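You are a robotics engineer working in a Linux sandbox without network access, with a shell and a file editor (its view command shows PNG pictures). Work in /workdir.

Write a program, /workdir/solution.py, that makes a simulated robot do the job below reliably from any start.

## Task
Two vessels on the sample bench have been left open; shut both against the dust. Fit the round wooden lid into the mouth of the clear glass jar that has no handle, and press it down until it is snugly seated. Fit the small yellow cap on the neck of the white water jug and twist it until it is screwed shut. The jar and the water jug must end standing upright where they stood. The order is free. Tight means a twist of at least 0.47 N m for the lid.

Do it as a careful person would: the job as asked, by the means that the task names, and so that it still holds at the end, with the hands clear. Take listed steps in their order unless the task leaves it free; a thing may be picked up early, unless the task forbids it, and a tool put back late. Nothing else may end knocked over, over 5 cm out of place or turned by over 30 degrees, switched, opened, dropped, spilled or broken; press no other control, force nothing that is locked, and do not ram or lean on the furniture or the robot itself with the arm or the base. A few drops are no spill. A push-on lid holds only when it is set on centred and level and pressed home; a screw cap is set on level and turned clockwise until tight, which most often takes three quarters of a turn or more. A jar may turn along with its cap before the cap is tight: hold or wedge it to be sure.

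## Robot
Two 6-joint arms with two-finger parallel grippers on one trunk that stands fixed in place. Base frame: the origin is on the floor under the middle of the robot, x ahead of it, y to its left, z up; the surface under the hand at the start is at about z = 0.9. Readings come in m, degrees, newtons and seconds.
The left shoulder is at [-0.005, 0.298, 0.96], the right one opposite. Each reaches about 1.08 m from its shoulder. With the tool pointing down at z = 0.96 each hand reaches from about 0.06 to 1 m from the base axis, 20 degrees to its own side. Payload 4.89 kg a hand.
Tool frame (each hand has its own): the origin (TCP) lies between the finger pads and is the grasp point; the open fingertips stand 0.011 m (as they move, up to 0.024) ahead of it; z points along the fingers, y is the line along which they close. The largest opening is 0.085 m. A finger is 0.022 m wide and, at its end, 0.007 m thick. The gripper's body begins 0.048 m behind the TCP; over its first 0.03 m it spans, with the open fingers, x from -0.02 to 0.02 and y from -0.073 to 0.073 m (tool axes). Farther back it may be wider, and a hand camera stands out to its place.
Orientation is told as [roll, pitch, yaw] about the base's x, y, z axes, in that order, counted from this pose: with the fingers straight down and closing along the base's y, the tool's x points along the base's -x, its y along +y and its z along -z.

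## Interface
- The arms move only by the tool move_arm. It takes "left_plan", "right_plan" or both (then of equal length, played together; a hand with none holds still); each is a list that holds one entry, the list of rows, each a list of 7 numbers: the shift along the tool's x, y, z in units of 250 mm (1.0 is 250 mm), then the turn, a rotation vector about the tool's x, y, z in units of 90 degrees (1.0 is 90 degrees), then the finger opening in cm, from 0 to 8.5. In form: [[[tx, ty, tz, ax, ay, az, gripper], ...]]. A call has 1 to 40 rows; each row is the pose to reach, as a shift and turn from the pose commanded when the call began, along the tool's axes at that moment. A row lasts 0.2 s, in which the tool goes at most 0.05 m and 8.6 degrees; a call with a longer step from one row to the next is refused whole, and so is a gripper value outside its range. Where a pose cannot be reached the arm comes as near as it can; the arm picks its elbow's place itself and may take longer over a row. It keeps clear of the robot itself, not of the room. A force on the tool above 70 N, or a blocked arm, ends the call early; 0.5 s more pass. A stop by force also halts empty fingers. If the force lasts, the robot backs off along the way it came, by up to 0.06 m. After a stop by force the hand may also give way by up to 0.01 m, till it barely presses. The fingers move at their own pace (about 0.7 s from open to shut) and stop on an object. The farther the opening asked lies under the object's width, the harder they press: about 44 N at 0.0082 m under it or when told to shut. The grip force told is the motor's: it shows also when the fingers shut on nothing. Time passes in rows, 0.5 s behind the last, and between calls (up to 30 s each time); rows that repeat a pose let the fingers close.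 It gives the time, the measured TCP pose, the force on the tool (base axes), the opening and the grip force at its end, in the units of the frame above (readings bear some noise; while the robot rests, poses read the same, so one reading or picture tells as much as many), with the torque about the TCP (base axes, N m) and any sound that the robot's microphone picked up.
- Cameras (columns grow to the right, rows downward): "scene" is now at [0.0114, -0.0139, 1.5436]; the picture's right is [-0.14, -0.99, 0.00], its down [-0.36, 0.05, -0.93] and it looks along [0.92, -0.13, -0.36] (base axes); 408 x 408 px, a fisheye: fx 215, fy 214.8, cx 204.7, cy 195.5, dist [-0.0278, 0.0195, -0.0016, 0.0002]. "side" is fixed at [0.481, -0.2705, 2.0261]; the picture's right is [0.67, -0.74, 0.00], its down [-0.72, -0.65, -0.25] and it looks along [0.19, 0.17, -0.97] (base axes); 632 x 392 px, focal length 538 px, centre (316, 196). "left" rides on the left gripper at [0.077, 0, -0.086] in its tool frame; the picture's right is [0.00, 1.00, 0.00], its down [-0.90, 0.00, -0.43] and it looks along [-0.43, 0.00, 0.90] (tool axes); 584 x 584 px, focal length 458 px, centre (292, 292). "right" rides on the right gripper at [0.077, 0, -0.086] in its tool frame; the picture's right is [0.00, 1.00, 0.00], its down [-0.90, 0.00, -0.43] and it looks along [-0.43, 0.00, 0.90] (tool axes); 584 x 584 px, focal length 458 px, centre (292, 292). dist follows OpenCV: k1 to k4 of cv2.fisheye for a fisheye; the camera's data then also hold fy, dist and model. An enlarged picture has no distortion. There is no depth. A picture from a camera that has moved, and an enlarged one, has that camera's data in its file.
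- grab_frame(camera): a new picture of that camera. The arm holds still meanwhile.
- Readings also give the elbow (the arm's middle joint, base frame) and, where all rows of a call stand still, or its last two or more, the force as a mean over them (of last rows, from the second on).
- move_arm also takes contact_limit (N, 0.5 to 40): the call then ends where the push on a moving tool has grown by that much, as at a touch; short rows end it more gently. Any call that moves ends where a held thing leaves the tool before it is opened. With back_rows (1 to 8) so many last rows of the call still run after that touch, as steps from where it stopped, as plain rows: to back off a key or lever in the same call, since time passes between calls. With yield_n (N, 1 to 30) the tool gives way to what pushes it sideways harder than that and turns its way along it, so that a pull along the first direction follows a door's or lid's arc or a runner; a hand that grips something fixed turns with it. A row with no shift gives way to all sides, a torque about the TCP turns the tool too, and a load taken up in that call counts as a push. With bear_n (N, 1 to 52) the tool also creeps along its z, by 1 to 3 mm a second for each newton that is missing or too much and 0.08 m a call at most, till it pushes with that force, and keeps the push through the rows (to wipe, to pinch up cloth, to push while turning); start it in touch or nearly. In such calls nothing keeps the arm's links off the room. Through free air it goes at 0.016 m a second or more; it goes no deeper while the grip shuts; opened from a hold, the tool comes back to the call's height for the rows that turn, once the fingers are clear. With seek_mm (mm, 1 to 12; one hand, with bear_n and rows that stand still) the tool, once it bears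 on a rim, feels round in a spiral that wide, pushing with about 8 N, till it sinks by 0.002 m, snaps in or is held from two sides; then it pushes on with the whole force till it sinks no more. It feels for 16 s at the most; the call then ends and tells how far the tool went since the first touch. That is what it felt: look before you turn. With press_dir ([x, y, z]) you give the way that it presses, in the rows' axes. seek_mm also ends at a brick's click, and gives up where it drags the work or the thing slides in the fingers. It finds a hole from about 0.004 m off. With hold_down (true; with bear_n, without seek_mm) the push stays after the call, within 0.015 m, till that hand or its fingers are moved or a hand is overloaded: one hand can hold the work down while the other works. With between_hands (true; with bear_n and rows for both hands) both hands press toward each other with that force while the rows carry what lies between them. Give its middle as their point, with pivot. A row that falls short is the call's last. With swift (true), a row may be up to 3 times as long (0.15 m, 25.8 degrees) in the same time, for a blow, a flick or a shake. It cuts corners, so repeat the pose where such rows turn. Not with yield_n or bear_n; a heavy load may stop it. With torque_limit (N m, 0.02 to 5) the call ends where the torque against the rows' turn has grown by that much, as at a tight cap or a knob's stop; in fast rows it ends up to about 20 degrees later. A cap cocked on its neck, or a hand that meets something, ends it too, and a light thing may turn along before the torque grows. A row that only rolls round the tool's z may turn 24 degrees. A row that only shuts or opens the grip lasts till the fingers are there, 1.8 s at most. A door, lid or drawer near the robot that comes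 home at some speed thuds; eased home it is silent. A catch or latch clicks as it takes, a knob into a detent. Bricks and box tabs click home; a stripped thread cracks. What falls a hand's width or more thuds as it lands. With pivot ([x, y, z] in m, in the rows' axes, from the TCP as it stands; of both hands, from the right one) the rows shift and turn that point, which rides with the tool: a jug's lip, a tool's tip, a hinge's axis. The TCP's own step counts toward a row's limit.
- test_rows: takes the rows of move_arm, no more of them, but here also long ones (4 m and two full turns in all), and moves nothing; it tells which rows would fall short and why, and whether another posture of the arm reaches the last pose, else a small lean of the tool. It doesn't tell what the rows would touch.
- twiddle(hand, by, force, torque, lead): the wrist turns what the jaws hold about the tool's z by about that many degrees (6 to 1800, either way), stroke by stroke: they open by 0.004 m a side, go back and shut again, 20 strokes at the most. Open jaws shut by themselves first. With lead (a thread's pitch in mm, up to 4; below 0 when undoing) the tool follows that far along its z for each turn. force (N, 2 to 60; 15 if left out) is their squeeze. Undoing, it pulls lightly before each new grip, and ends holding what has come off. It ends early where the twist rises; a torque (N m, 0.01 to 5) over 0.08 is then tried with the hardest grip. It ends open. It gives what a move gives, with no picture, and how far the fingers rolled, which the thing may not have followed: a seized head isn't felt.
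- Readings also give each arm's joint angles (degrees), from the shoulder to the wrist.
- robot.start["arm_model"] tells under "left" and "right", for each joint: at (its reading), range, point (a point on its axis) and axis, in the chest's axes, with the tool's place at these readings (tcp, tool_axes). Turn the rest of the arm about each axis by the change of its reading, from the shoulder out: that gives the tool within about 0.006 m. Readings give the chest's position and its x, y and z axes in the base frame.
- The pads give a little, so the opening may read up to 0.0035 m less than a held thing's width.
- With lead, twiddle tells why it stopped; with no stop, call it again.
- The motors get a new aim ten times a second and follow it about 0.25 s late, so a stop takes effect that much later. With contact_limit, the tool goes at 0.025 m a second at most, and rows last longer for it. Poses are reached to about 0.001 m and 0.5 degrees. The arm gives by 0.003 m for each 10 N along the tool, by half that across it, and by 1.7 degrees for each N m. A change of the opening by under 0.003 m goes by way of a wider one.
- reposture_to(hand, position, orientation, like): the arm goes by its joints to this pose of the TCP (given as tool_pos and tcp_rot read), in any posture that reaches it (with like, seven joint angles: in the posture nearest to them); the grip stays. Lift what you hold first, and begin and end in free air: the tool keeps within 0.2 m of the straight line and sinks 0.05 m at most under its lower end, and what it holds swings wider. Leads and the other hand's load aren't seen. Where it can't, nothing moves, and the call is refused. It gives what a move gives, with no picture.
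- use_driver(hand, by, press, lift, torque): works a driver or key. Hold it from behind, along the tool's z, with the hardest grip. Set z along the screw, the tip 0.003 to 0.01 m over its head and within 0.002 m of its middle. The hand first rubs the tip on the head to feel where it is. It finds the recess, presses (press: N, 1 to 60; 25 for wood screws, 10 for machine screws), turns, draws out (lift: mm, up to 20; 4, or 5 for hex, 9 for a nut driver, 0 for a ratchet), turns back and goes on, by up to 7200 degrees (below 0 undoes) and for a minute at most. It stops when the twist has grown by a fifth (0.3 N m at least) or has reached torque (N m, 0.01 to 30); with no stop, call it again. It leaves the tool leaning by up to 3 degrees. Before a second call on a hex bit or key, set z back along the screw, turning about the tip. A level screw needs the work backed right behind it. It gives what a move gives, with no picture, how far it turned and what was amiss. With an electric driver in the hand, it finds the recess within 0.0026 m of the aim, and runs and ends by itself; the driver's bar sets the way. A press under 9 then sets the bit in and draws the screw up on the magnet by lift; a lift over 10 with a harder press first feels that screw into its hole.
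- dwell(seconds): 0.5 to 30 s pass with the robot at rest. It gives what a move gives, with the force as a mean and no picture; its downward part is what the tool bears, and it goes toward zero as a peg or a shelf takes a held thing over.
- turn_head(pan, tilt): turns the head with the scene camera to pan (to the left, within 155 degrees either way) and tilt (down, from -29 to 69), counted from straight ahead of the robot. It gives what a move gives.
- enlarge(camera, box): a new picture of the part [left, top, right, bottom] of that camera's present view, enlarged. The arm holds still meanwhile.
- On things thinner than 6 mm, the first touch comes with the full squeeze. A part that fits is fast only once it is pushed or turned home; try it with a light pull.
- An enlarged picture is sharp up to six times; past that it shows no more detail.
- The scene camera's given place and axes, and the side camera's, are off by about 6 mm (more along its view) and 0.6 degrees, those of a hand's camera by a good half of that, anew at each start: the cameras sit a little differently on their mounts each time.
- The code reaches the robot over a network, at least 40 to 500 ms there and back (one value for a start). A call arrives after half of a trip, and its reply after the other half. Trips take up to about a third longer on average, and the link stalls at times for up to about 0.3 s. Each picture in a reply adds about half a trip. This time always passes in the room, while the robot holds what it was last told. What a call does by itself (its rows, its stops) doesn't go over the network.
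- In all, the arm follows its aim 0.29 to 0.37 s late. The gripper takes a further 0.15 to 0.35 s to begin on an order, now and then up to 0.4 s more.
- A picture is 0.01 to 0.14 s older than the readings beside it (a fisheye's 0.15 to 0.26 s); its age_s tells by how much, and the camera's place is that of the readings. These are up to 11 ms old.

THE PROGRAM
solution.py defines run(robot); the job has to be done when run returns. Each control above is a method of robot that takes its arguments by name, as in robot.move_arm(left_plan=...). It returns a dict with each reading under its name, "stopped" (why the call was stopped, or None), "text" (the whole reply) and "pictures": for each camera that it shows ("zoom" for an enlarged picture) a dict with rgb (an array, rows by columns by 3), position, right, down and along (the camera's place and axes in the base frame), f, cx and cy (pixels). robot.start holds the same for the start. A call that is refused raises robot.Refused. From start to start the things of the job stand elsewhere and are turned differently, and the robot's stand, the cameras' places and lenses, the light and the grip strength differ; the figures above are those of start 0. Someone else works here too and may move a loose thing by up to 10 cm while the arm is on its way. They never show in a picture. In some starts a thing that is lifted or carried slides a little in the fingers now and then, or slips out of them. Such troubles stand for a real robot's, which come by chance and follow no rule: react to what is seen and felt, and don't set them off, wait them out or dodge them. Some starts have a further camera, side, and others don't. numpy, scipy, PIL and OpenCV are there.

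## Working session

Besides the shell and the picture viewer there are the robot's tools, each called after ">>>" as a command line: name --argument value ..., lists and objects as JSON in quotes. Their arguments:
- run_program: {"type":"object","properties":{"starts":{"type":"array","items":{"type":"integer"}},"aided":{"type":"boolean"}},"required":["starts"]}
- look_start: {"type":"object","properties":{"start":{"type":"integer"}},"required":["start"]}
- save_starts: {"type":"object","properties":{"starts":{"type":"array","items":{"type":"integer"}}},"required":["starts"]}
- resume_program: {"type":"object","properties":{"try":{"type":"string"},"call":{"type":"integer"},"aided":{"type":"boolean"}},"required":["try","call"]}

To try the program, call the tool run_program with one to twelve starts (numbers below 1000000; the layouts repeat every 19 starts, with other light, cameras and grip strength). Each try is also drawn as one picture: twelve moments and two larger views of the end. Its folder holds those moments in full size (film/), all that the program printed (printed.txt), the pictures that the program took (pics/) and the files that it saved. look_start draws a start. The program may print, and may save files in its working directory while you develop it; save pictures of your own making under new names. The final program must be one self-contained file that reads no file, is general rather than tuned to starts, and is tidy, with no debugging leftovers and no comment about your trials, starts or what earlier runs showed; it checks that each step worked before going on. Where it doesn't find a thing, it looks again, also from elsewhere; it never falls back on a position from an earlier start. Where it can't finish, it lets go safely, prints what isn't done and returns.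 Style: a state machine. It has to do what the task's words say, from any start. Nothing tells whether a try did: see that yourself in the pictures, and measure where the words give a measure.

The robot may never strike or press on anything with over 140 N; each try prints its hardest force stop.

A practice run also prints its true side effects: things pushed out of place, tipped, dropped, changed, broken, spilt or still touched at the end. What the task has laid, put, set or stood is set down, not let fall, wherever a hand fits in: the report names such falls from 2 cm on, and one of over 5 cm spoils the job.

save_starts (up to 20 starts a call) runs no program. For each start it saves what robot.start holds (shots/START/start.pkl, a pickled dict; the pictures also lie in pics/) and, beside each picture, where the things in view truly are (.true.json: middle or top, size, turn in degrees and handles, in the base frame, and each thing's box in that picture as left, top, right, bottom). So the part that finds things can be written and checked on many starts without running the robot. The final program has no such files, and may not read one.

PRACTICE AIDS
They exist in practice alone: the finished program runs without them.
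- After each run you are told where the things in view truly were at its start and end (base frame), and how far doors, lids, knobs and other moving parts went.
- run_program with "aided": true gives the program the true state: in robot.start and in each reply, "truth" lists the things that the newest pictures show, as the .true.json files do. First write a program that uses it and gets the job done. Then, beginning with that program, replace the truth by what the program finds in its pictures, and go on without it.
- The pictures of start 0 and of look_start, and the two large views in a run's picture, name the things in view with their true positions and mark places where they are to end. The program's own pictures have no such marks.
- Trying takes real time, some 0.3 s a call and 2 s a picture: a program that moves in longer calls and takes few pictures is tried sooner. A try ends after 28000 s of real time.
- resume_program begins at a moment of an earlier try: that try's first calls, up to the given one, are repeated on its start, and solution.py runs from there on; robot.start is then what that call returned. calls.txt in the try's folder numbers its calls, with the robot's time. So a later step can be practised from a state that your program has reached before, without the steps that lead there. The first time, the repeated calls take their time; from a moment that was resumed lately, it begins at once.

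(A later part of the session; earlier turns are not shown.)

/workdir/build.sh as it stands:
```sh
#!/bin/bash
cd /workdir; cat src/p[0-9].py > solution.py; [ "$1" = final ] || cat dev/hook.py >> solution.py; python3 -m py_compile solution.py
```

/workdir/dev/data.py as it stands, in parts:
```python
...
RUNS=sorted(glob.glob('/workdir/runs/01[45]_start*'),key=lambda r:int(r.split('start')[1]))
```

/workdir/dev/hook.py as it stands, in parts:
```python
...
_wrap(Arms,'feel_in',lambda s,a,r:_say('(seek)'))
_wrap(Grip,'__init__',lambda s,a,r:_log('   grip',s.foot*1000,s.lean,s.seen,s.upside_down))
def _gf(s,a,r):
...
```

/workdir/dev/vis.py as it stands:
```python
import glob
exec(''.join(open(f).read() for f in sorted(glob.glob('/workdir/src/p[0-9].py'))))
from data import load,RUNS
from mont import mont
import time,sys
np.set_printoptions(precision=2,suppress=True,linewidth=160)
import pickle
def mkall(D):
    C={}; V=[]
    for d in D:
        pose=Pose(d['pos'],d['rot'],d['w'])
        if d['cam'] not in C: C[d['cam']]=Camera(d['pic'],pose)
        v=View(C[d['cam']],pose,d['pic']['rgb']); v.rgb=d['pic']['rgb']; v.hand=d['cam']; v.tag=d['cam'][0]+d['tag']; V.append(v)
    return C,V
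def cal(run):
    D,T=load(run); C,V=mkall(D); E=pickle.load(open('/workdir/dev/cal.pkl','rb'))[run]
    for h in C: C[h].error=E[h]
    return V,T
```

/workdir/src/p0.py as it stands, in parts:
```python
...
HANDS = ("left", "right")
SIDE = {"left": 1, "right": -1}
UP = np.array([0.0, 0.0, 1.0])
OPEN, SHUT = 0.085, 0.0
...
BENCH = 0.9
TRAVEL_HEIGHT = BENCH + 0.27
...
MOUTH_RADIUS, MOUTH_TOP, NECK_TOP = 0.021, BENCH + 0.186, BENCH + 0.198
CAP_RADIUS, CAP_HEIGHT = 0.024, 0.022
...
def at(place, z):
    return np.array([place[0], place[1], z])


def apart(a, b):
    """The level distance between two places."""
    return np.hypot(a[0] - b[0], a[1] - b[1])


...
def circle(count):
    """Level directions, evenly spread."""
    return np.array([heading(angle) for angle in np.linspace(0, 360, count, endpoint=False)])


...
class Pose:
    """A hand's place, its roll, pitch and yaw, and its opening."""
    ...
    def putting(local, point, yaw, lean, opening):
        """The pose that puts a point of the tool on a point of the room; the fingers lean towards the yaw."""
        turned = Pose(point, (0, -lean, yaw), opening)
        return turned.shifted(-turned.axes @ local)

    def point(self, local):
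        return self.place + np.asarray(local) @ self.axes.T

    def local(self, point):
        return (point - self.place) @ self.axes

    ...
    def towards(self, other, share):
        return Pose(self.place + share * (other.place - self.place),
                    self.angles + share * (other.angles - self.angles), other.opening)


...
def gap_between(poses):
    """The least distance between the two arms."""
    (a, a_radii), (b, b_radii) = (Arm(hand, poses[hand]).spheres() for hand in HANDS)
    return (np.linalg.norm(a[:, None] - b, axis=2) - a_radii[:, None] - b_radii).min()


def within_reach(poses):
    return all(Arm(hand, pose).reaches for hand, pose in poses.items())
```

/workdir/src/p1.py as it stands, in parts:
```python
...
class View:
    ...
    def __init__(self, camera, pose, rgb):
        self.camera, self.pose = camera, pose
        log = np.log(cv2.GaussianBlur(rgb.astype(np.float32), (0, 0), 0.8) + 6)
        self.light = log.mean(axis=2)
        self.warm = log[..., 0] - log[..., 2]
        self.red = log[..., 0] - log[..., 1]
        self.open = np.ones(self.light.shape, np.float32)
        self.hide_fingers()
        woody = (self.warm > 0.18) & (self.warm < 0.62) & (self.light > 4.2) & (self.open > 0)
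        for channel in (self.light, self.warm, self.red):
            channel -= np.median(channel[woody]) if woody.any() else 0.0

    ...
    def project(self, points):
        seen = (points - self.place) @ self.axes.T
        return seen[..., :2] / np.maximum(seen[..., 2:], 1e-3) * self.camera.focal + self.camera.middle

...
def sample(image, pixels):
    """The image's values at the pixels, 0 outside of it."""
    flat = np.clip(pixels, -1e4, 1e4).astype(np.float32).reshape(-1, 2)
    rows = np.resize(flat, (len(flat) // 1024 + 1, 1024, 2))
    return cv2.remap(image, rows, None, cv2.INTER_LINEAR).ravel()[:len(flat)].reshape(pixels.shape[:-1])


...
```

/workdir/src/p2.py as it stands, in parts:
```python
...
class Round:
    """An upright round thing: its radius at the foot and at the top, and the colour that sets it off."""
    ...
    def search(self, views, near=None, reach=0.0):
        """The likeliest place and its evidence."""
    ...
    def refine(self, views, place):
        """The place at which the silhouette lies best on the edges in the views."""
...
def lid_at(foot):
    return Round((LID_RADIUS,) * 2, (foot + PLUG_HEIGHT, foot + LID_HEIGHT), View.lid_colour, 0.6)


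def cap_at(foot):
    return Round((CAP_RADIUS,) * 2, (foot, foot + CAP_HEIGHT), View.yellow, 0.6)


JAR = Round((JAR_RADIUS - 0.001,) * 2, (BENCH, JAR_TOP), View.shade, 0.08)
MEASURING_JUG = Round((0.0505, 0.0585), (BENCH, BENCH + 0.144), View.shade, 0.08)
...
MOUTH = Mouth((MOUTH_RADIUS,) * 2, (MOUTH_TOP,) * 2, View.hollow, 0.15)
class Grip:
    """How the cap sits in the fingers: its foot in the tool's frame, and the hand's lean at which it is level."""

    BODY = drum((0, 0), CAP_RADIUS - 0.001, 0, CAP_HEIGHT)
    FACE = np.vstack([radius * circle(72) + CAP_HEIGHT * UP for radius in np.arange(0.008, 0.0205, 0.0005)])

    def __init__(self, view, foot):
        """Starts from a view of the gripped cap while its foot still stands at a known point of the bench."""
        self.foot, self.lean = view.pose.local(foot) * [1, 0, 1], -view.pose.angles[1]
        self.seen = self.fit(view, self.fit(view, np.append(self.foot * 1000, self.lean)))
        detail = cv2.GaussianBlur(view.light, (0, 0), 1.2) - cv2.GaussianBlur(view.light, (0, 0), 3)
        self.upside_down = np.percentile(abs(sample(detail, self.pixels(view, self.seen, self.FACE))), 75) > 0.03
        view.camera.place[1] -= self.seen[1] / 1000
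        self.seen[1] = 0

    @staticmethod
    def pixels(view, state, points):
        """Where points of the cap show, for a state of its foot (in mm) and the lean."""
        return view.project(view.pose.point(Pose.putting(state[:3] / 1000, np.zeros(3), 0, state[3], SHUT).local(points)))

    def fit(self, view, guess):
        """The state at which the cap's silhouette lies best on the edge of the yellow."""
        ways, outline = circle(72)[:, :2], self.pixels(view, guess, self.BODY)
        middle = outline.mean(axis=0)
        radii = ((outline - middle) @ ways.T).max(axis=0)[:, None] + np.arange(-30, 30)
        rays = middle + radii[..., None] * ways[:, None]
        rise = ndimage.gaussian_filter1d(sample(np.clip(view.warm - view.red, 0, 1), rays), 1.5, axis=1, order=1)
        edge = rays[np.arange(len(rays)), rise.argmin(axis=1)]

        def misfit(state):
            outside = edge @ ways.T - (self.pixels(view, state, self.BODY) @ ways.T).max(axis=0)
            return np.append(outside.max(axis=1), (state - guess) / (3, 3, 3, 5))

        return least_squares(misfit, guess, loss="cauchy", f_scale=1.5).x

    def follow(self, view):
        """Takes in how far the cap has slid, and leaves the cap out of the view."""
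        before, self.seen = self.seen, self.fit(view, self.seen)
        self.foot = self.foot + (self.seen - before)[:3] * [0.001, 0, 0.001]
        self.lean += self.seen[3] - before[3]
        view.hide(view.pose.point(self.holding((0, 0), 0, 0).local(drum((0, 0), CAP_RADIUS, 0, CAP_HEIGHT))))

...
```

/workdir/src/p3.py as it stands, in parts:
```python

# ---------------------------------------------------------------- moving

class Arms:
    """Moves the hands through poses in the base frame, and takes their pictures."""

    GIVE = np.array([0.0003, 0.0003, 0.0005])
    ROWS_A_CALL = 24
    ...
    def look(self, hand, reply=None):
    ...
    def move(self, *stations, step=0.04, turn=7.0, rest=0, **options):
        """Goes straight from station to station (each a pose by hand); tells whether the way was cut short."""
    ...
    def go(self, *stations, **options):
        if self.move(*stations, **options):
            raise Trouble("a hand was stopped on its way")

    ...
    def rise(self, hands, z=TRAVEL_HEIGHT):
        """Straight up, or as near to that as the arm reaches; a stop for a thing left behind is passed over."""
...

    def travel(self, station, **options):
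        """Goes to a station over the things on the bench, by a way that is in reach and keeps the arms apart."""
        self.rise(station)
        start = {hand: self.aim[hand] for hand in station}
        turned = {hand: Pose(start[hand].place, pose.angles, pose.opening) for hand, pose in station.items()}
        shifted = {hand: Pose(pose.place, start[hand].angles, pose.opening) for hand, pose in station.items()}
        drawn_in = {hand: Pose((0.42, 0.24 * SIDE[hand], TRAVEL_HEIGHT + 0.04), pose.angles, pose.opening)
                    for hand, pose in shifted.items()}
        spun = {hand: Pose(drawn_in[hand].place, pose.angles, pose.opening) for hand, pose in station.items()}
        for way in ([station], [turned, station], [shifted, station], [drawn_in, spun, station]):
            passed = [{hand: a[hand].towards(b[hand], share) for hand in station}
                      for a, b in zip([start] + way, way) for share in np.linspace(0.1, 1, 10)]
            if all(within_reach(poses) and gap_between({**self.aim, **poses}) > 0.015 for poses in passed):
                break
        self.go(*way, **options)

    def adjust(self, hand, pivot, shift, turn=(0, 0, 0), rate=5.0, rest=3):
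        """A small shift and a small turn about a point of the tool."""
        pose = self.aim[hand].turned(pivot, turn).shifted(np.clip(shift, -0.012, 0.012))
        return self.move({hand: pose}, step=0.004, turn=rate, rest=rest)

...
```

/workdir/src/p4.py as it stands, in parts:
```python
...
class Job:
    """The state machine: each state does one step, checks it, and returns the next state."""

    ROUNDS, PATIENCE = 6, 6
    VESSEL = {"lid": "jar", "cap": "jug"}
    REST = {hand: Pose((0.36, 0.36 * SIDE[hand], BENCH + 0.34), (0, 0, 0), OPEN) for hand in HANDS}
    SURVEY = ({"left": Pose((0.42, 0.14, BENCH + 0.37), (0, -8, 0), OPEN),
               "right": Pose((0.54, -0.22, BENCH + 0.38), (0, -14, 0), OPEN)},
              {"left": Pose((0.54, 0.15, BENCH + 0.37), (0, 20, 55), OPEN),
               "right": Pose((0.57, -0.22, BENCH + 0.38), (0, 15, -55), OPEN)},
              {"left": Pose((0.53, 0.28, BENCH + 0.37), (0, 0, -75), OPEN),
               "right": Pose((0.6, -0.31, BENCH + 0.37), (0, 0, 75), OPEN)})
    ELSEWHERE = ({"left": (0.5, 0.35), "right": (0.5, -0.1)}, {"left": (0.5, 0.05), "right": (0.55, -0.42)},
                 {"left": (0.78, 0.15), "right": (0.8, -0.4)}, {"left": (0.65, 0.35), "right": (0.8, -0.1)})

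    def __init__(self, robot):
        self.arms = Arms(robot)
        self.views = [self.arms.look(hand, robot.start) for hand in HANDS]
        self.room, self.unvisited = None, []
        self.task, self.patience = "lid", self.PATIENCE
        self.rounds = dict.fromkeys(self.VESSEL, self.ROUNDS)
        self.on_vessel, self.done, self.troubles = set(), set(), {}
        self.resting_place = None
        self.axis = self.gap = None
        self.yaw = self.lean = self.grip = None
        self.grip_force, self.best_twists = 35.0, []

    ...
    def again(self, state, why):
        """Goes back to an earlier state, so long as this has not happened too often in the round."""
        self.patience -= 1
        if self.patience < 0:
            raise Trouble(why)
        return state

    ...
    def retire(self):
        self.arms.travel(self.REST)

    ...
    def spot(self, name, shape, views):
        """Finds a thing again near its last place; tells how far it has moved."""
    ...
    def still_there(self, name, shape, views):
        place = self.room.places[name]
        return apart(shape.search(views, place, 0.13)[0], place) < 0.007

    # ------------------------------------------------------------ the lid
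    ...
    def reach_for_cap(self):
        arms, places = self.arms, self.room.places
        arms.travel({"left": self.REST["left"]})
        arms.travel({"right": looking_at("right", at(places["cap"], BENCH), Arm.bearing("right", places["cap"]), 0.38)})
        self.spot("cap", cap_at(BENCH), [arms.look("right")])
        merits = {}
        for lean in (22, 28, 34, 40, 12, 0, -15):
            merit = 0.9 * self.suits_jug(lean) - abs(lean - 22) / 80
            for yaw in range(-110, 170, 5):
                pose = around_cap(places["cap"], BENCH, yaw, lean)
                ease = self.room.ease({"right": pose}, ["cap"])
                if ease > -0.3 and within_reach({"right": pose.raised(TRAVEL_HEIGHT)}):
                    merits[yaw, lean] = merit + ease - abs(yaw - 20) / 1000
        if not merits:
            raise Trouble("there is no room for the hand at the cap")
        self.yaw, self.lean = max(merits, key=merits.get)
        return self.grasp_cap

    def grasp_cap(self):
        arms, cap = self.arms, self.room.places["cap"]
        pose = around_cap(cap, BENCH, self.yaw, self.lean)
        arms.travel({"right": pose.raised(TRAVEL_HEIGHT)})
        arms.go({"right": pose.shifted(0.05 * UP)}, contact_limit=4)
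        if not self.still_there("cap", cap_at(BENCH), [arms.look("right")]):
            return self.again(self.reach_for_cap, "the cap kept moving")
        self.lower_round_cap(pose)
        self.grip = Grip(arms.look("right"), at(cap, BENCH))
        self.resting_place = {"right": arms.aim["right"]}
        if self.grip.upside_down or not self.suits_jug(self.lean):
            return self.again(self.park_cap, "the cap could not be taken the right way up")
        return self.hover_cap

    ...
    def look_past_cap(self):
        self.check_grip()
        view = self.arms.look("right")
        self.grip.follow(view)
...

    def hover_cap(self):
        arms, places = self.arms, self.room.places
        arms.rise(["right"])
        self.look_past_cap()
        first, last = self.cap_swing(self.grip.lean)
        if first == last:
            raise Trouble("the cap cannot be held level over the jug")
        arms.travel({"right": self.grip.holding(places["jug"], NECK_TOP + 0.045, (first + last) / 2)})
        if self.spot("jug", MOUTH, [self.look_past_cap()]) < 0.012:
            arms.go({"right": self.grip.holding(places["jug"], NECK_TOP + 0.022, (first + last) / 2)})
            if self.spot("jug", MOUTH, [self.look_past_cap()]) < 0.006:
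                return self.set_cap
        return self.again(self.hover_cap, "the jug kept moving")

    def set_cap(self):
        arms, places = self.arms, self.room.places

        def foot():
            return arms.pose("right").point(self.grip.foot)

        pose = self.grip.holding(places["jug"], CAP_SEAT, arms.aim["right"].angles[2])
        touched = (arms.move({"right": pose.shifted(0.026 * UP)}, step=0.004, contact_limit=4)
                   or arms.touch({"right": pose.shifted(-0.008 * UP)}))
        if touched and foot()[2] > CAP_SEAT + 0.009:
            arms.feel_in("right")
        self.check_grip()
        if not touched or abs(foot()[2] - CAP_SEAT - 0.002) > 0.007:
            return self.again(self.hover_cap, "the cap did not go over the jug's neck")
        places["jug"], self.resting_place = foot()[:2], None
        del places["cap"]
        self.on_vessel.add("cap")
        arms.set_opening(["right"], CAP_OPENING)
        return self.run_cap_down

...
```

View /workdir/v/a.png

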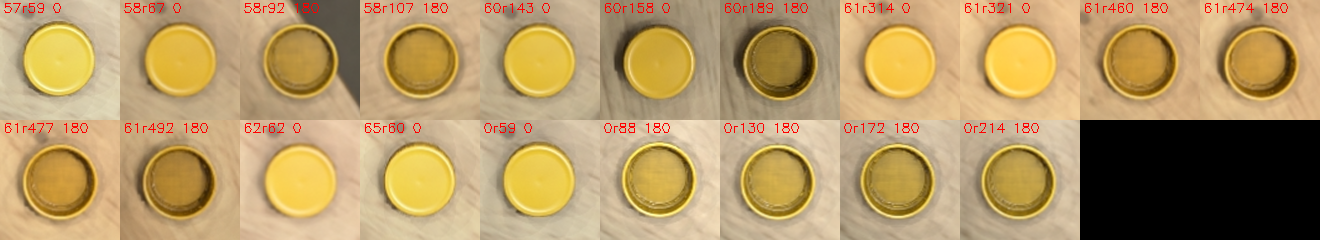

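```bash
cd /workdir; python3 - <<'E'
def sub(f,a,b,n=1):
    p=open(f).read(); assert p.count(a)>=1,(f,a); open(f,'w').write(p.replace(a,b))
sub('src/p1.py',"""        log = np.log(cv2.GaussianBlur(rgb.astype(np.float32), (0, 0), 0.8) + 6)
""","""        self.plain = cv2.GaussianBlur(rgb.astype(np.float32), (0, 0), 0.8)
        log = np.log(self.plain + 6)
""")
sub('src/p2.py','''    FACE = np.vstack([radius * circle(72) + CAP_HEIGHT * UP for radius in np.arange(0.008, 0.0205, 0.0005)])
''','')
sub('src/p2.py','''        detail = cv2.GaussianBlur(view.light, (0, 0), 1.2) - cv2.GaussianBlur(view.light, (0, 0), 3)
        self.upside_down = np.percentile(abs(sample(detail, self.pixels(view, self.seen, self.FACE))), 75) > 0.03
''','')
sub('src/p2.py','''    @staticmethod
    def pixels(view, state, points):
        """Where points of the cap show, for a state of its foot (in mm) and the lean."""
        return view.project(view.pose.point(Pose.putting(state[:3] / 1000, np.zeros(3), 0, state[3], SHUT).local(points)))
''','''    def pixels(self, view, state):
        """Where the cap shows, for a state of its foot (in mm) and the lean."""
        holding = Pose.putting(state[:3] / 1000, np.zeros(3), 0, state[3], SHUT)
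        return view.project(view.pose.point(holding.local(self.BODY)))
''')
sub('src/p2.py','self.pixels(view, guess, self.BODY)','self.pixels(view, guess)')
sub('src/p2.py','self.pixels(view, state, self.BODY)','self.pixels(view, state)')
sub('src/p2.py','''        rise = ndimage.gaussian_filter1d(sample(np.clip(view.warm - view.red, 0, 1), rays), 1.5, axis=1, order=1)
        edge = rays[np.arange(len(rays)), rise.argmin(axis=1)]

''','''
        def slope(image, blur):
            return ndimage.gaussian_filter1d(sample(image, rays), blur, axis=1, order=1)

        roughly = slope(np.clip(view.warm - view.red, 0, 1), 1.5).argmin(axis=1)[:, None]
        sharpness = np.hypot(slope(view.plain[..., 1], 1), 2.7 * slope(view.plain[..., 2], 1))
        edge = rays[np.arange(len(rays)), (sharpness * (abs(np.arange(60) - roughly) <= 5)).argmax(axis=1)]

''')
sub('src/p2.py','''        before, self.seen = self.seen, self.fit(view, self.seen)
        self.foot = self.foot + (self.seen - before)[:3] * [0.001, 0, 0.001]
        self.lean += self.seen[3] - before[3]
''','''        slid = (self.fit(view, self.fit(view, self.seen)) - self.seen) * [1, 0, 1, 1]
        if (abs(slid) > (2, 2, 2, 4)).any():
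            self.seen, self.foot, self.lean = self.seen + slid, self.foot + slid[:3] / 1000, self.lean + slid[3]
''')
sub('src/p2.py','''JAR = Round(''','''def upside_down(view, cap):
    """Whether the cap on the bench shows its hollow: a dark ring within a bright rim."""
    rings = at(cap, BENCH + CAP_HEIGHT) + np.arange(0.015, 0.0236, 0.0005)[:, None, None] * circle(36)
    brightness = np.median(sample(np.log(view.plain[..., 0] + 6), view.project(rings)), axis=1)
    return brightness[-6:].max() - brightness[:-5].min() > 0.15


JAR = Round(''')
# travel
p=open('src/p3.py').read(); a=p.index("    def travel("); b=p.index("    def adjust(")
p=p[:a]+'''    def way_to(self, station):
        """The first of some ways to a station that is in reach and keeps the arms apart, if there is one."""
        start = {hand: self.aim[hand] for hand in station}
        turned = {hand: Pose(start[hand].place, pose.angles, pose.opening) for hand, pose in station.items()}
        shifted = {hand: Pose(pose.place, start[hand].angles, pose.opening) for hand, pose in station.items()}
        drawn_in = {hand: Pose((0.42, 0.24 * SIDE[hand], TRAVEL_HEIGHT + 0.04), pose.angles, pose.opening)
                    for hand, pose in shifted.items()}
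        spun = {hand: Pose(drawn_in[hand].place, pose.angles, pose.opening) for hand, pose in station.items()}
        for way in ([station], [turned, station], [shifted, station], [drawn_in, spun, station]):
            passed = [{hand: a[hand].towards(b[hand], share) for hand in station}
                      for a, b in zip([start] + way, way) for share in np.linspace(0.1, 1, 10)]
            if all(within_reach(poses) and gap_between({**self.aim, **poses}) > 0.015 for poses in passed):
                return way
        return None

    def travel(self, station):
        """Goes to a station over the things on the bench; where both hands cannot go at once, they take turns."""
        self.rise(station)
        way = self.way_to(station)
        if way or len(station) == 1:
            self.go(*way or [station])
        else:
            for hand, poses in (("right", REST), ("left", station), ("right", station)):
                self.travel({hand: poses[hand]})

'''+p[b:]
p=p.replace('''# ---------------------------------------------------------------- moving

''','''# ---------------------------------------------------------------- moving

REST = {hand: Pose((0.36, 0.36 * SIDE[hand], BENCH + 0.34), (0, 0, 0), OPEN) for hand in HANDS}


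''')
open('src/p3.py','w').write(p)
sub('src/p4.py','''    REST = {hand: Pose((0.36, 0.36 * SIDE[hand], BENCH + 0.34), (0, 0, 0), OPEN) for hand in HANDS}
''','')
sub('src/p4.py','self.REST','REST')
sub('src/p4.py','''        place = self.room.places[name]
        return apart(shape.search(views, place, 0.13)[0], place) < 0.007
''','''        place = self.room.places[name]
        return shape.search(views, place, 0.004)[1] > max(0.75 * shape.search(views, place, 0.13)[1], 0.15)
''')
sub('src/p4.py','''        self.spot("cap", cap_at(BENCH), [arms.look("right")])
        merits = {}''','''        view = arms.look("right")
        if self.spot("cap", cap_at(BENCH), [view]) > 0.03:
            return self.again(self.reach_for_cap, "the cap kept moving")
        self.upside_down = upside_down(view, places["cap"])
        merits = {}''')
sub('src/p4.py','self.grip.upside_down','self.upside_down')
sub('src/p4.py','self.yaw = self.lean = self.grip = None','self.yaw = self.lean = self.grip = self.upside_down = None')
sub('src/p4.py','''        if self.spot("jug", MOUTH, [self.look_past_cap()]) < 0.012:
            arms.go({"right": self.grip.holding(places["jug"], NECK_TOP + 0.022, (first + last) / 2)})
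            if self.spot("jug", MOUTH, [self.look_past_cap()]) < 0.006:
                return self.set_cap
        return self.again(self.hover_cap, "the jug kept moving")
''','''        if self.spot("jug", MOUTH, [self.look_past_cap()]) > 0.006:
            return self.again(self.hover_cap, "the jug kept moving")
        return self.set_cap
''')
sub('src/p4.py','''        touched = (arms.move({"right": pose.shifted(0.026 * UP)}, step=0.004, contact_limit=4)
''','''        touched = (arms.move({"right": pose.shifted(0.04 * UP)}, {"right": pose.shifted(0.025 * UP)}, contact_limit=4)
''')
sub('dev/hook.py',",s.seen,s.upside_down))",",s.seen))")
E
./build.sh; cat dev/c7.py | head -30; cd dev; python3 - <<'E'
from vis import *
import time
for run in RUNS:
    V,T=cal(run); t=time.time(); pl,e=cap_at(BENCH).search(V); c=T['cap']['centre']
    j,ej=JAR.search(V); l,el=lid_at(BENCH).search(V)
    print('%.2f/%.1f %.2f %.2f'%(e,apart(cap_at(BENCH).refine(V,pl),c)*1000,ej,el),end=' | ')
E
```

```text
from vis import *
for run in RUNS:
    V,T=cal(run); t=time.time()
    P={k:np.array(T[n]['centre'][:2]) for k,n in (('jar','sample jar'),('jug','deionised water jug'),('lid','lid'),('cap','cap'),('measuring jug','measuring jug'))}
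    P['measuring jug']+=(-0.0065,0.017)
    j=Job.__new__(Job); j.room=Room(V,P)
    e=j.lid_axes(P['lid'],BENCH); ax=max(e,key=e.get)
    o=[]
    for lean in (22,28,34,40,12,0,-15):
        c={yaw:j.room.ease({'right':around_cap(P['cap'],BENCH,yaw,lean)},['cap']) for yaw in range(-110,170,5)}; y=max(c,key=c.get)
        o.append('%d:%s%4d %.1f'%(lean,'+' if j.suits_jug(lean) else '-',y,c[y]))
    print(int(run[-2:])%19,'axis',ax,'%.2f'%e[ax],' | '.join(o),'inland %.2f %.2f'%(j.room.inland(P['lid']),j.room.inland(P['jug'])),'%.1f'%(time.time()-t))
0.63/0.1 0.72 0.64 | 0.61/0.2 0.64 0.66 | 0.68/0.1 0.73 0.69 | 0.45/0.5 0.64 0.66 | 0.50/0.2 0.67 0.69 | 0.66/0.6 0.71 0.66 | 0.54/0.4 0.67 0.64 | 0.47/0.6 0.74 0.69 | 0.52/0.5 0.72 0.66 | 0.57/0.2 0.60 0.66 | 0.61/0.1 0.56 0.66 | 0.57/0.3 0.67 0.65 | 0.51/0.2 0.77 0.69 | 0.56/0.3 0.63 0.65 | 0.48/0.4 0.70 0.67 | 0.59/0.6 0.71 0.65 | 0.61/0.3 0.74 0.67 | 0.45/0.1 0.66 0.71 | 0.44/0.0 0.69 0.68 | 
```

>>> run_program --starts '[79,63,64,66,67,68,69,70]' --aided true

```text
start 79: the program ran to its end; ended at 808 s after 446 calls; force stops 0; side effects: none; picture: runs/038_start79/film.png
truly, at the start (base frame, m): sample jar middle [0.51, 0.047, 0.982], turned 90.0 degrees; deionised water jug middle [0.521, -0.095, 0.999], turned -17.0 degrees; measuring jug middle [0.53, -0.343, 0.972], turned -70.0 degrees; lid middle [0.49, -0.2, 0.911], turned 90.0 degrees; lid middle [0.53, 0.16, 0.913], turned 90.0 degrees; sponge middle [0.49, 0.3, 0.916]; sample scale tare button middle [0.666, 0.31, 0.964], slid to -0.0 (shut 0.0, open 0.002); rubber stamp middle [0.73, 0.157, 0.939], turned -90.0 degrees
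truly, at the end (base frame, m): sample jar middle [0.481, 0.111, 0.982], turned 86.0 degrees; deionised water jug middle [0.523, -0.095, 0.999], turned -19.0 degrees; measuring jug middle [0.53, -0.343, 0.972], turned -70.0 degrees; lid middle [0.481, 0.111, 1.067], turned 86.0 degrees; lid middle [0.523, -0.095, 1.091], turned -135.0 degrees; sponge middle [0.49, 0.3, 0.916]; sample scale tare button middle [0.666, 0.31, 0.964], slid to -0.0 (shut 0.0, open 0.002)
truly, parts that move: sample scale tare button slides from 0 (shut) to 2 (open) mm: -0 at the start, -0 to -0 on the way, -0 at the end; left sample bench drawer slides from 0 (shut) to 415 (open) mm: 0 at the start, 0 to 0 on the way, 0 at the end; right sample bench drawer slides from 0 (shut) to 415 (open) mm: 0 at the start, 0 to 0 on the way, 0 at the end; spray bottle trigger turns from 0 (shut) to 20 (open) degrees: -0 at the start, -0 to -0 on the way, -0 at the end
survey#0 find_things#9 reach_for_lid#18 grasp_lid#24 hover_lid#34 
AGAIN the jar kept moving
hover_lid#41 seat_lid#47 
AGAIN the lid did not go into the jar's mouth
hover_lid#74 seat_lid#80 
AGAIN the lid did not go into the jar's mouth
hover_lid#110 seat_lid#116    #117 stopped in row 4 (right hand): the held thing left the tool; the commanded pose is now the measured one

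TROUBLE the lid slipped from the hands
let_go#117 survey#118 find_things#130 press_lid#139 (top -0.4)
   #145 heard: snap
reach_for_cap#150 grasp_cap#153 hover_cap#160 
AGAIN the jug kept moving
hover_cap#164 
AGAIN the jug kept moving
hover_cap#167 
AGAIN the jug kept moving
hover_cap#170 
AGAIN the jug kept moving
hover_cap#173 
AGAIN the jug kept moving
hover_cap#176 
AGAIN the jug kept moving
hover_cap#179 
TROUBLE the jug kept moving
let_go#182 set_down#182 survey#188 find_things#197 reach_for_cap#206 grasp_cap#209 hover_cap#216 
AGAIN the jug kept moving
hover_cap#220 
AGAIN the jug kept moving
hover_cap#223 
AGAIN the jug kept moving
hover_cap#226 
AGAIN the jug kept moving
hover_cap#229 
AGAIN the jug kept moving
hover_cap#232 
AGAIN the jug kept moving
hover_cap#235 
TROUBLE the jug kept moving
let_go#238 set_down#238 survey#244 find_things#253 reach_for_cap#262 grasp_cap#265 hover_cap#272 
AGAIN the jug kept moving
hover_cap#276 
AGAIN the jug kept moving
hover_cap#279 
AGAIN the jug kept moving
hover_cap#282 
AGAIN the jug kept moving
hover_cap#285 
AGAIN the jug kept moving
hover_cap#288 
AGAIN the jug kept moving
hover_cap#291 
TROUBLE the jug kept moving
let_go#294 set_down#294 survey#300 find_things#309 reach_for_cap#318 grasp_cap#321 hover_cap#328 
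AGAIN the jug kept moving
hover_cap#332 
AGAIN the jug kept moving
hover_cap#335 
AGAIN the jug kept moving
hover_cap#338 set_cap#341 (seek)

AGAIN the cap did not go over the jug's neck
hover_cap#344 set_cap#348 (seek)

AGAIN the cap did not go over the jug's neck
hover_cap#351 
AGAIN the jug kept moving
hover_cap#355 set_cap#358 run_cap_down#361 tighten_cap#396 
TROUBLE the jug kept moving
let_go#399 survey#399 find_things#408 run_cap_down#421 
TROUBLE the jug was not seen near its place
let_go#423 survey#424 find_things#433 run_cap_down#442 
TROUBLE the jug was not seen near its place
let_go#444 retire#445 The jar is shut.
Not done: the jug is not shut with its cap; the jug was not seen near its place.
twists [] cpu 80

start 63: the program ran to its end; ended at 593 s after 282 calls; force stops 0; side effects: none; picture: runs/038_start63/film.png
truly, at the start (base frame, m): sample jar middle [0.508, 0.065, 0.982], turned -54.0 degrees; deionised water jug middle [0.762, -0.231, 0.999], turned -95.0 degrees; lid middle [0.49, -0.15, 0.911], turned 90.0 degrees; measuring jug middle [0.53, -0.454, 0.972], turned -70.0 degrees; lid middle [0.53, 0.21, 0.913], turned 90.0 degrees; sponge middle [0.49, 0.35, 0.916]
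truly, at the end (base frame, m): sample jar middle [0.509, 0.067, 0.982], turned -52.0 degrees; deionised water jug middle [0.763, -0.231, 0.999], turned -99.0 degrees; measuring jug middle [0.53, -0.454, 0.972], turned -70.0 degrees; sponge middle [0.49, 0.35, 0.916]; lid middle [0.509, 0.067, 1.067], turned 88.0 degrees; sample scale tare button middle [0.666, 0.36, 0.964], slid to -0.0 (shut 0.0, open 0.002); lid middle [0.763, -0.231, 1.091], turned -176.0 degrees
truly, parts that move: sample scale tare button slides from 0 (shut) to 2 (open) mm: -0 at the start, -0 to -0 on the way, -0 at the end; spray bottle trigger turns from 0 (shut) to 20 (open) degrees: -0 at the start, -0 to -0 on the way, -0 at the end; left sample bench drawer slides from 0 (shut) to 415 (open) mm: 0 at the start, 0 to 0 on the way, 0 at the end; right sample bench drawer slides from 0 (shut) to 415 (open) mm: 0 at the start, 0 to 0 on the way, 0 at the end
survey#0 find_things#9 reach_for_lid#14 grasp_lid#18 hover_lid#28 seat_lid#34 
AGAIN the lid did not go into the jar's mouth
hover_lid#80 seat_lid#86 
AGAIN the lid did not go into the jar's mouth
hover_lid#127 seat_lid#133 
AGAIN the lid did not go into the jar's mouth
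hover_lid#165 seat_lid#171    #186 stopped in row 2 (left hand): the held thing left the tool; the commanded pose is now the measured one

TROUBLE the lid slipped from the hands
let_go#186 survey#187 find_things#197 press_lid#202 (top -0.3)
   #208 heard: snap
reach_for_cap#213 grasp_cap#216 hover_cap#223 set_cap#227 run_cap_down#230 tighten_cap#265 (top -2.0)
   #280 stopped in row 4 (right hand): the held thing left the tool; the commanded pose is now the measured one
retire#281 The jar is shut.
The jug is shut.
twists [0.01, 0.02, -0.04, -0.06, 0.52, 0.68] cpu 28

start 64: the program ran to its end; ended at 309 s after 126 calls; force stops 0; side effects: none; picture: runs/038_start64/film.png
truly, at the start (base frame, m): sample jar middle [0.447, -0.01, 0.982], turned 78.0 degrees; deionised water jug middle [0.588, -0.229, 0.999], turned 81.0 degrees; lid middle [0.48, 0.16, 0.913], turned 90.0 degrees; sponge middle [0.44, 0.3, 0.916]; sample scale tare button middle [0.616, 0.31, 0.964], slid to -0.0 (shut 0.0, open 0.002); lid middle [0.44, -0.2, 0.911], turned 90.0 degrees; rubber stamp middle [0.779, 0.08, 0.939], turned -90.0 degrees; left sample bench drawer middle [0.528, 0.129, 0.778], slid to 0.0 (shut 0.0, open 0.415)
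truly, at the end (base frame, m): sample jar middle [0.447, -0.01, 0.982], turned 78.0 degrees; deionised water jug middle [0.586, -0.229, 0.999], turned 79.0 degrees; lid middle [0.586, -0.229, 1.091], turned -170.0 degrees; sponge middle [0.44, 0.3, 0.916]; measuring jug middle [0.579, -0.42, 0.972], turned -70.0 degrees; sample scale tare button middle [0.616, 0.31, 0.964], slid to -0.0 (shut 0.0, open 0.002); lid middle [0.447, -0.01, 1.067], turned 101.0 degrees
truly, parts that move: sample scale tare button slides from 0 (shut) to 2 (open) mm: -0 at the start, -0 to -0 on the way, -0 at the end; left sample bench drawer slides from 0 (shut) to 415 (open) mm: 0 at the start, 0 to 0 on the way, 0 at the end; right sample bench drawer slides from 0 (shut) to 415 (open) mm: 0 at the start, 0 to 0 on the way, 0 at the end
survey#0 find_things#9 reach_for_lid#14 grasp_lid#17 hover_lid#28 seat_lid#34 release_lid#44 press_lid#46 (top -0.4)
   #53 heard: snap
reach_for_cap#58 grasp_cap#61 hover_cap#68 set_cap#72 run_cap_down#75 tighten_cap#110 (top -2.1)
   #124 stopped in row 6 (right hand): the held thing left the tool; the commanded pose is now the measured one
retire#125 The jar is shut.
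The jug is shut.
twists [-0.03, 0.01, -0.06, -0.05, 0.47, 0.64] cpu 16

start 66: the program ran to its end; ended at 301 s after 134 calls; force stops 0; side effects: none; picture: runs/038_start66/film.png
truly, at the start (base frame, m): sample jar middle [0.426, 0.002, 0.982], turned -163.0 degrees; deionised water jug middle [0.655, -0.2, 0.999], turned 67.0 degrees; lid middle [0.53, 0.21, 0.913], turned 90.0 degrees; lid middle [0.49, -0.15, 0.911], turned 90.0 degrees; measuring jug middle [0.53, -0.416, 0.972], turned -70.0 degrees; sponge middle [0.49, 0.35, 0.916]; rubber stamp middle [0.73, 0.085, 0.939], turned -90.0 degrees
truly, at the end (base frame, m): sample jar middle [0.495, -0.033, 0.982], turned -165.0 degrees; deionised water jug middle [0.654, -0.2, 0.999], turned 63.0 degrees; measuring jug middle [0.53, -0.416, 0.972], turned -70.0 degrees; sponge middle [0.49, 0.35, 0.916]; lid middle [0.654, -0.2, 1.091], turned 175.0 degrees; lid middle [0.495, -0.033, 1.067], turned 88.0 degrees
truly, parts that move: sample scale tare button slides from 0 (shut) to 2 (open) mm: -0 at the start, -0 to -0 on the way, -0 at the end; left sample bench drawer slides from 0 (shut) to 415 (open) mm: 0 at the start, 0 to 0 on the way, 0 at the end; right sample bench drawer slides from 0 (shut) to 415 (open) mm: 0 at the start, 0 to 0 on the way, 0 at the end
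survey#0 find_things#9 reach_for_lid#14 grasp_lid#18 hover_lid#28 
AGAIN the jar kept moving
hover_lid#35 seat_lid#41 release_lid#51 press_lid#53 (top -0.2)
   #59 heard: snap
reach_for_cap#64 grasp_cap#67 hover_cap#74 set_cap#78 (seek)
run_cap_down#82 tighten_cap#118 (top -1.7)
   #132 stopped in row 6 (right hand): the held thing left the tool; the commanded pose is now the measured one
retire#133 The jar is shut.
The jug is shut.
twists [-0.05, -0.08, -0.22, -0.33, 0.44, 0.63] cpu 17

start 67: the program ran to its end; ended at 289 s after 134 calls; force stops 0; side effects: none; picture: runs/038_start67/film.png
truly, at the start (base frame, m): sample jar middle [0.434, 0.115, 0.982], turned -148.0 degrees; deionised water jug middle [0.704, -0.157, 0.999], turned -40.0 degrees; lid middle [0.49, -0.1, 0.911], turned 90.0 degrees; measuring jug middle [0.53, -0.29, 0.972], turned -70.0 degrees; lid middle [0.53, 0.26, 0.913], turned 90.0 degrees
truly, at the end (base frame, m): sample jar middle [0.435, 0.115, 0.982], turned -148.0 degrees; deionised water jug middle [0.699, -0.159, 0.999], turned -40.0 degrees; lid middle [0.435, 0.115, 1.067], turned 77.0 degrees; measuring jug middle [0.53, -0.29, 0.972], turned -70.0 degrees; sponge middle [0.49, 0.4, 0.916]; lid middle [0.699, -0.159, 1.091], turned -137.0 degrees
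truly, parts that move: sample scale tare button slides from 0 (shut) to 2 (open) mm: -0 at the start, -0 to -0 on the way, -0 at the end; spray bottle trigger turns from 0 (shut) to 20 (open) degrees: -0 at the start, -0 to -0 on the way, -0 at the end; analyser hood turns from 0 (shut) to 95 (open) degrees: -0 at the start, -0 to -0 on the way, -0 at the end; left sample bench drawer slides from 0 (shut) to 415 (open) mm: 0 at the start, 0 to 0 on the way, 0 at the end; right sample bench drawer slides from 0 (shut) to 415 (open) mm: 0 at the start, 0 to 0 on the way, 0 at the end
survey#0 find_things#9 reach_for_lid#14 grasp_lid#18 hover_lid#29 seat_lid#35 release_lid#50 press_lid#52 (top -0.6)
   #58 heard: snap
reach_for_cap#63 grasp_cap#66 hover_cap#73 set_cap#77 (seek)
run_cap_down#81 tighten_cap#116 (top -2.0)
   #132 stopped in row 4 (right hand): the held thing left the tool; the commanded pose is now the measured one
retire#133 The jar is shut.
The jug is shut.
twists [-0.01, -0.05, -0.2, -0.18, 0.42, 0.6, 0.72] cpu 17

start 68: the program ran to its end; ended at 256 s after 126 calls; force stops 0; side effects: none; picture: runs/038_start68/film.png
truly, at the start (base frame, m): sample jar middle [0.481, 0.103, 0.982], turned 56.0 degrees; deionised water jug middle [0.859, -0.244, 0.999], turned 159.0 degrees; lid middle [0.53, 0.26, 0.913], turned 90.0 degrees; lid middle [0.49, -0.1, 0.911], turned 90.0 degrees
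truly, at the end (base frame, m): sample jar middle [0.481, 0.103, 0.982], turned 56.0 degrees; deionised water jug middle [0.858, -0.243, 0.999], turned 158.0 degrees; lid middle [0.481, 0.103, 1.067], turned 99.0 degrees; sponge middle [0.49, 0.4, 0.916]; measuring jug middle [0.65, -0.319, 0.972], turned -70.0 degrees; sample scale tare button middle [0.666, 0.41, 0.964], slid to -0.0 (shut 0.0, open 0.002)
truly, parts that move: sample scale tare button slides from 0 (shut) to 2 (open) mm: -0 at the start, -0 to -0 on the way, -0 at the end; spray bottle trigger turns from 0 (shut) to 20 (open) degrees: -0 at the start, -0 to -0 on the way, -0 at the end; analyser hood turns from 0 (shut) to 95 (open) degrees: -0 at the start, -0 to -0 on the way, -0 at the end; bottom left reference sample cabinet drawer slides from 0 (shut) to 125 (open) mm: 0 at the start, 0 to 0 on the way, 0 at the end; left sample bench drawer slides from 0 (shut) to 415 (open) mm: 0 at the start, 0 to 0 on the way, 0 at the end; right sample bench drawer slides from 0 (shut) to 415 (open) mm: 0 at the start, 0 to 0 on the way, 0 at the end
survey#0 find_things#9 reach_for_lid#14 grasp_lid#18 hover_lid#28 seat_lid#34 release_lid#44 press_lid#46 (top -0.4)
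   #52 heard: snap
reach_for_cap#57 grasp_cap#60 hover_cap#67 set_cap#71 run_cap_down#74 tighten_cap#109 (top -1.9)
   #124 stopped in row 4 (right hand): the held thing left the tool; the commanded pose is now the measured one
retire#125 The jar is shut.
The jug is shut.
twists [-0.01, -0.01, -0.09, -0.25, 0.48, 0.62] cpu 16

start 69: the program ran to its end; ended at 1858 s after 801 calls; force stops 0; side effects: none; picture: runs/038_start69/film.png
truly, at the start (base frame, m): sample jar middle [0.482, -0.007, 0.982], turned 51.0 degrees; deionised water jug middle [0.667, -0.23, 0.999], turned -39.0 degrees; lid middle [0.48, 0.16, 0.913], turned 90.0 degrees; lid middle [0.44, -0.2, 0.911], turned 90.0 degrees; measuring jug middle [0.567, -0.42, 0.972], turned -70.0 degrees; sponge middle [0.44, 0.3, 0.916]
truly, at the end (base frame, m): sample jar middle [0.48, 0.006, 0.982], turned 49.0 degrees; deionised water jug middle [0.669, -0.235, 0.999], turned -36.0 degrees; sponge middle [0.44, 0.3, 0.916]; measuring jug middle [0.567, -0.42, 0.972], turned -70.0 degrees; lid middle [0.669, -0.235, 1.091], turned -167.0 degrees; sample scale tare button middle [0.616, 0.31, 0.964], slid to -0.0 (shut 0.0, open 0.002); lid middle [0.481, 0.011, 1.072], turned 76.0 degrees
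truly, parts that move: sample scale tare button slides from 0 (shut) to 2 (open) mm: -0 at the start, -0 to -0 on the way, -0 at the end; spray bottle trigger turns from 0 (shut) to 20 (open) degrees: -0 at the start, -0 to -0 on the way, -0 at the end; left sample bench drawer slides from 0 (shut) to 415 (open) mm: 0 at the start, 0 to 0 on the way, 0 at the end; right sample bench drawer slides from 0 (shut) to 415 (open) mm: 0 at the start, 0 to 0 on the way, 0 at the end
o home in the jar
centre_lid#379 release_lid#387 press_lid#389 (top 4.1)

AGAIN the lid did not go home in the jar
centre_lid#396 release_lid#405 press_lid#407 (top 4.0)

AGAIN the lid did not go home in the jar
centre_lid#414 release_lid#422 press_lid#424 (top 4.1)

TROUBLE the lid did not go home in the jar
let_go#431 survey#431 find_things#440 look_elsewhere#445 find_things#448 press_lid#453 (top 5.9)

AGAIN the lid did not go home in the jar
centre_lid#459 release_lid#466 press_lid#468 
AGAIN the jar kept moving
press_lid#471 (top 6.1)

AGAIN the lid did not go home in the jar
centre_lid#477 release_lid#485 press_lid#487 (top 5.2)

AGAIN the lid did not go home in the jar
centre_lid#493 release_lid#501 press_lid#503 (top 4.7)

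AGAIN the lid did not go home in the jar
centre_lid#509 release_lid#517 press_lid#519 (top 5.1)

AGAIN the lid did not go home in the jar
centre_lid#525 release_lid#534 press_lid#536 
TROUBLE the jar kept moving
let_go#539 survey#539 find_things#548 look_elsewhere#553 find_things#556 press_lid#561 (top 5.2)

AGAIN the lid did not go home in the jar
centre_lid#567 release_lid#575 press_lid#577 (top 4.3)

AGAIN the lid did not go home in the jar
centre_lid#584 release_lid#593 press_lid#595 (top 5.0)

AGAIN the lid did not go home in the jar
centre_lid#602 release_lid#611 press_lid#613 (top 4.8)

AGAIN the lid did not go home in the jar
centre_lid#620 release_lid#629 press_lid#631 (top 4.1)

AGAIN the lid did not go home in the jar
centre_lid#638 release_lid#647 press_lid#649 (top 4.0)

AGAIN the lid did not go home in the jar
centre_lid#656 release_lid#665 press_lid#667 (top 4.4)

TROUBLE the lid did not go home in the jar
let_go#674 survey#674 find_things#683 look_elsewhere#688 find_things#691 reach_for_cap#696 grasp_cap#699 hover_cap#706 set_cap#710 (seek)
run_cap_down#714 tighten_cap#749 (top -2.0)
   #764 stopped in row 4 (right hand): the held thing left the tool; the commanded pose is now the measured one

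AGAIN its twist came to only 0.48 N m
tighten_cap#765 (top -2.1)
   #786 stopped in row 2 (right hand): the held thing left the tool; the commanded pose is now the measured one

AGAIN its twist came to only 0.48 N m
tighten_cap#787 (top -2.0)
   #799 stopped in row 6 (right hand): the held thing left the tool; the commanded pose is now the measured one
retire#800 Not done: the jar is not shut with its lid; the lid did not go home in the jar.
The jug is shut.
twists [0.3, 0.24, 0.03, -0.01, -0.05, -0.04, 0.03, 0.67] cpu 149

start 70: the program ran to its end; ended at 269 s after 130 calls; force stops 0; side effects: none; picture: runs/038_start70/film.png
truly, at the start (base frame, m): sample jar middle [0.543, 0.073, 0.982], turned 147.0 degrees; deionised water jug middle [0.47, -0.256, 0.999], turned 149.0 degrees; lid middle [0.53, 0.21, 0.913], turned 90.0 degrees; measuring jug middle [0.53, -0.452, 0.972], turned -70.0 degrees; sponge middle [0.49, 0.35, 0.916]; lid middle [0.49, -0.15, 0.911], turned 90.0 degrees; sample scale tare button middle [0.666, 0.36, 0.964], slid to -0.0 (shut 0.0, open 0.002); rubber stamp middle [0.73, 0.048, 0.939], turned -90.0 degrees; ink pad middle [0.71, -0.092, 0.908], turned -90.0 degrees
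truly, at the end (base frame, m): sample jar middle [0.543, 0.073, 0.982], turned 147.0 degrees; deionised water jug middle [0.47, -0.256, 0.999], turned 148.0 degrees; lid middle [0.47, -0.256, 1.091], turned -54.0 degrees; measuring jug middle [0.53, -0.452, 0.972], turned -70.0 degrees; sponge middle [0.49, 0.35, 0.916]; lid middle [0.543, 0.073, 1.068], turned 95.0 degrees; sample scale tare button middle [0.666, 0.36, 0.964], slid to -0.0 (shut 0.0, open 0.002)
truly, parts that move: sample scale tare button slides from 0 (shut) to 2 (open) mm: -0 at the start, -0 to -0 on the way, -0 at the end; left sample bench drawer slides from 0 (shut) to 415 (open) mm: 0 at the start, 0 to 0 on the way, 0 at the end; right sample bench drawer slides from 0 (shut) to 415 (open) mm: 0 at the start, 0 to 0 on the way, 0 at the end
survey#0 find_things#9 reach_for_lid#18 grasp_lid#22 hover_lid#32 seat_lid#38 release_lid#47 press_lid#49    #54 heard: snap
(top -0.5)
reach_for_cap#60 grasp_cap#63 hover_cap#70 set_cap#74 (seek)
run_cap_down#78 tighten_cap#113 (top -2.1)
   #128 stopped in row 6 (right hand): the held thing left the tool; the commanded pose is now the measured one
retire#129 The jar is shut.
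The jug is shut.
twists [0.1, -0.06, -0.18, -0.07, 0.45, 0.54, 0.65] cpu 16
```

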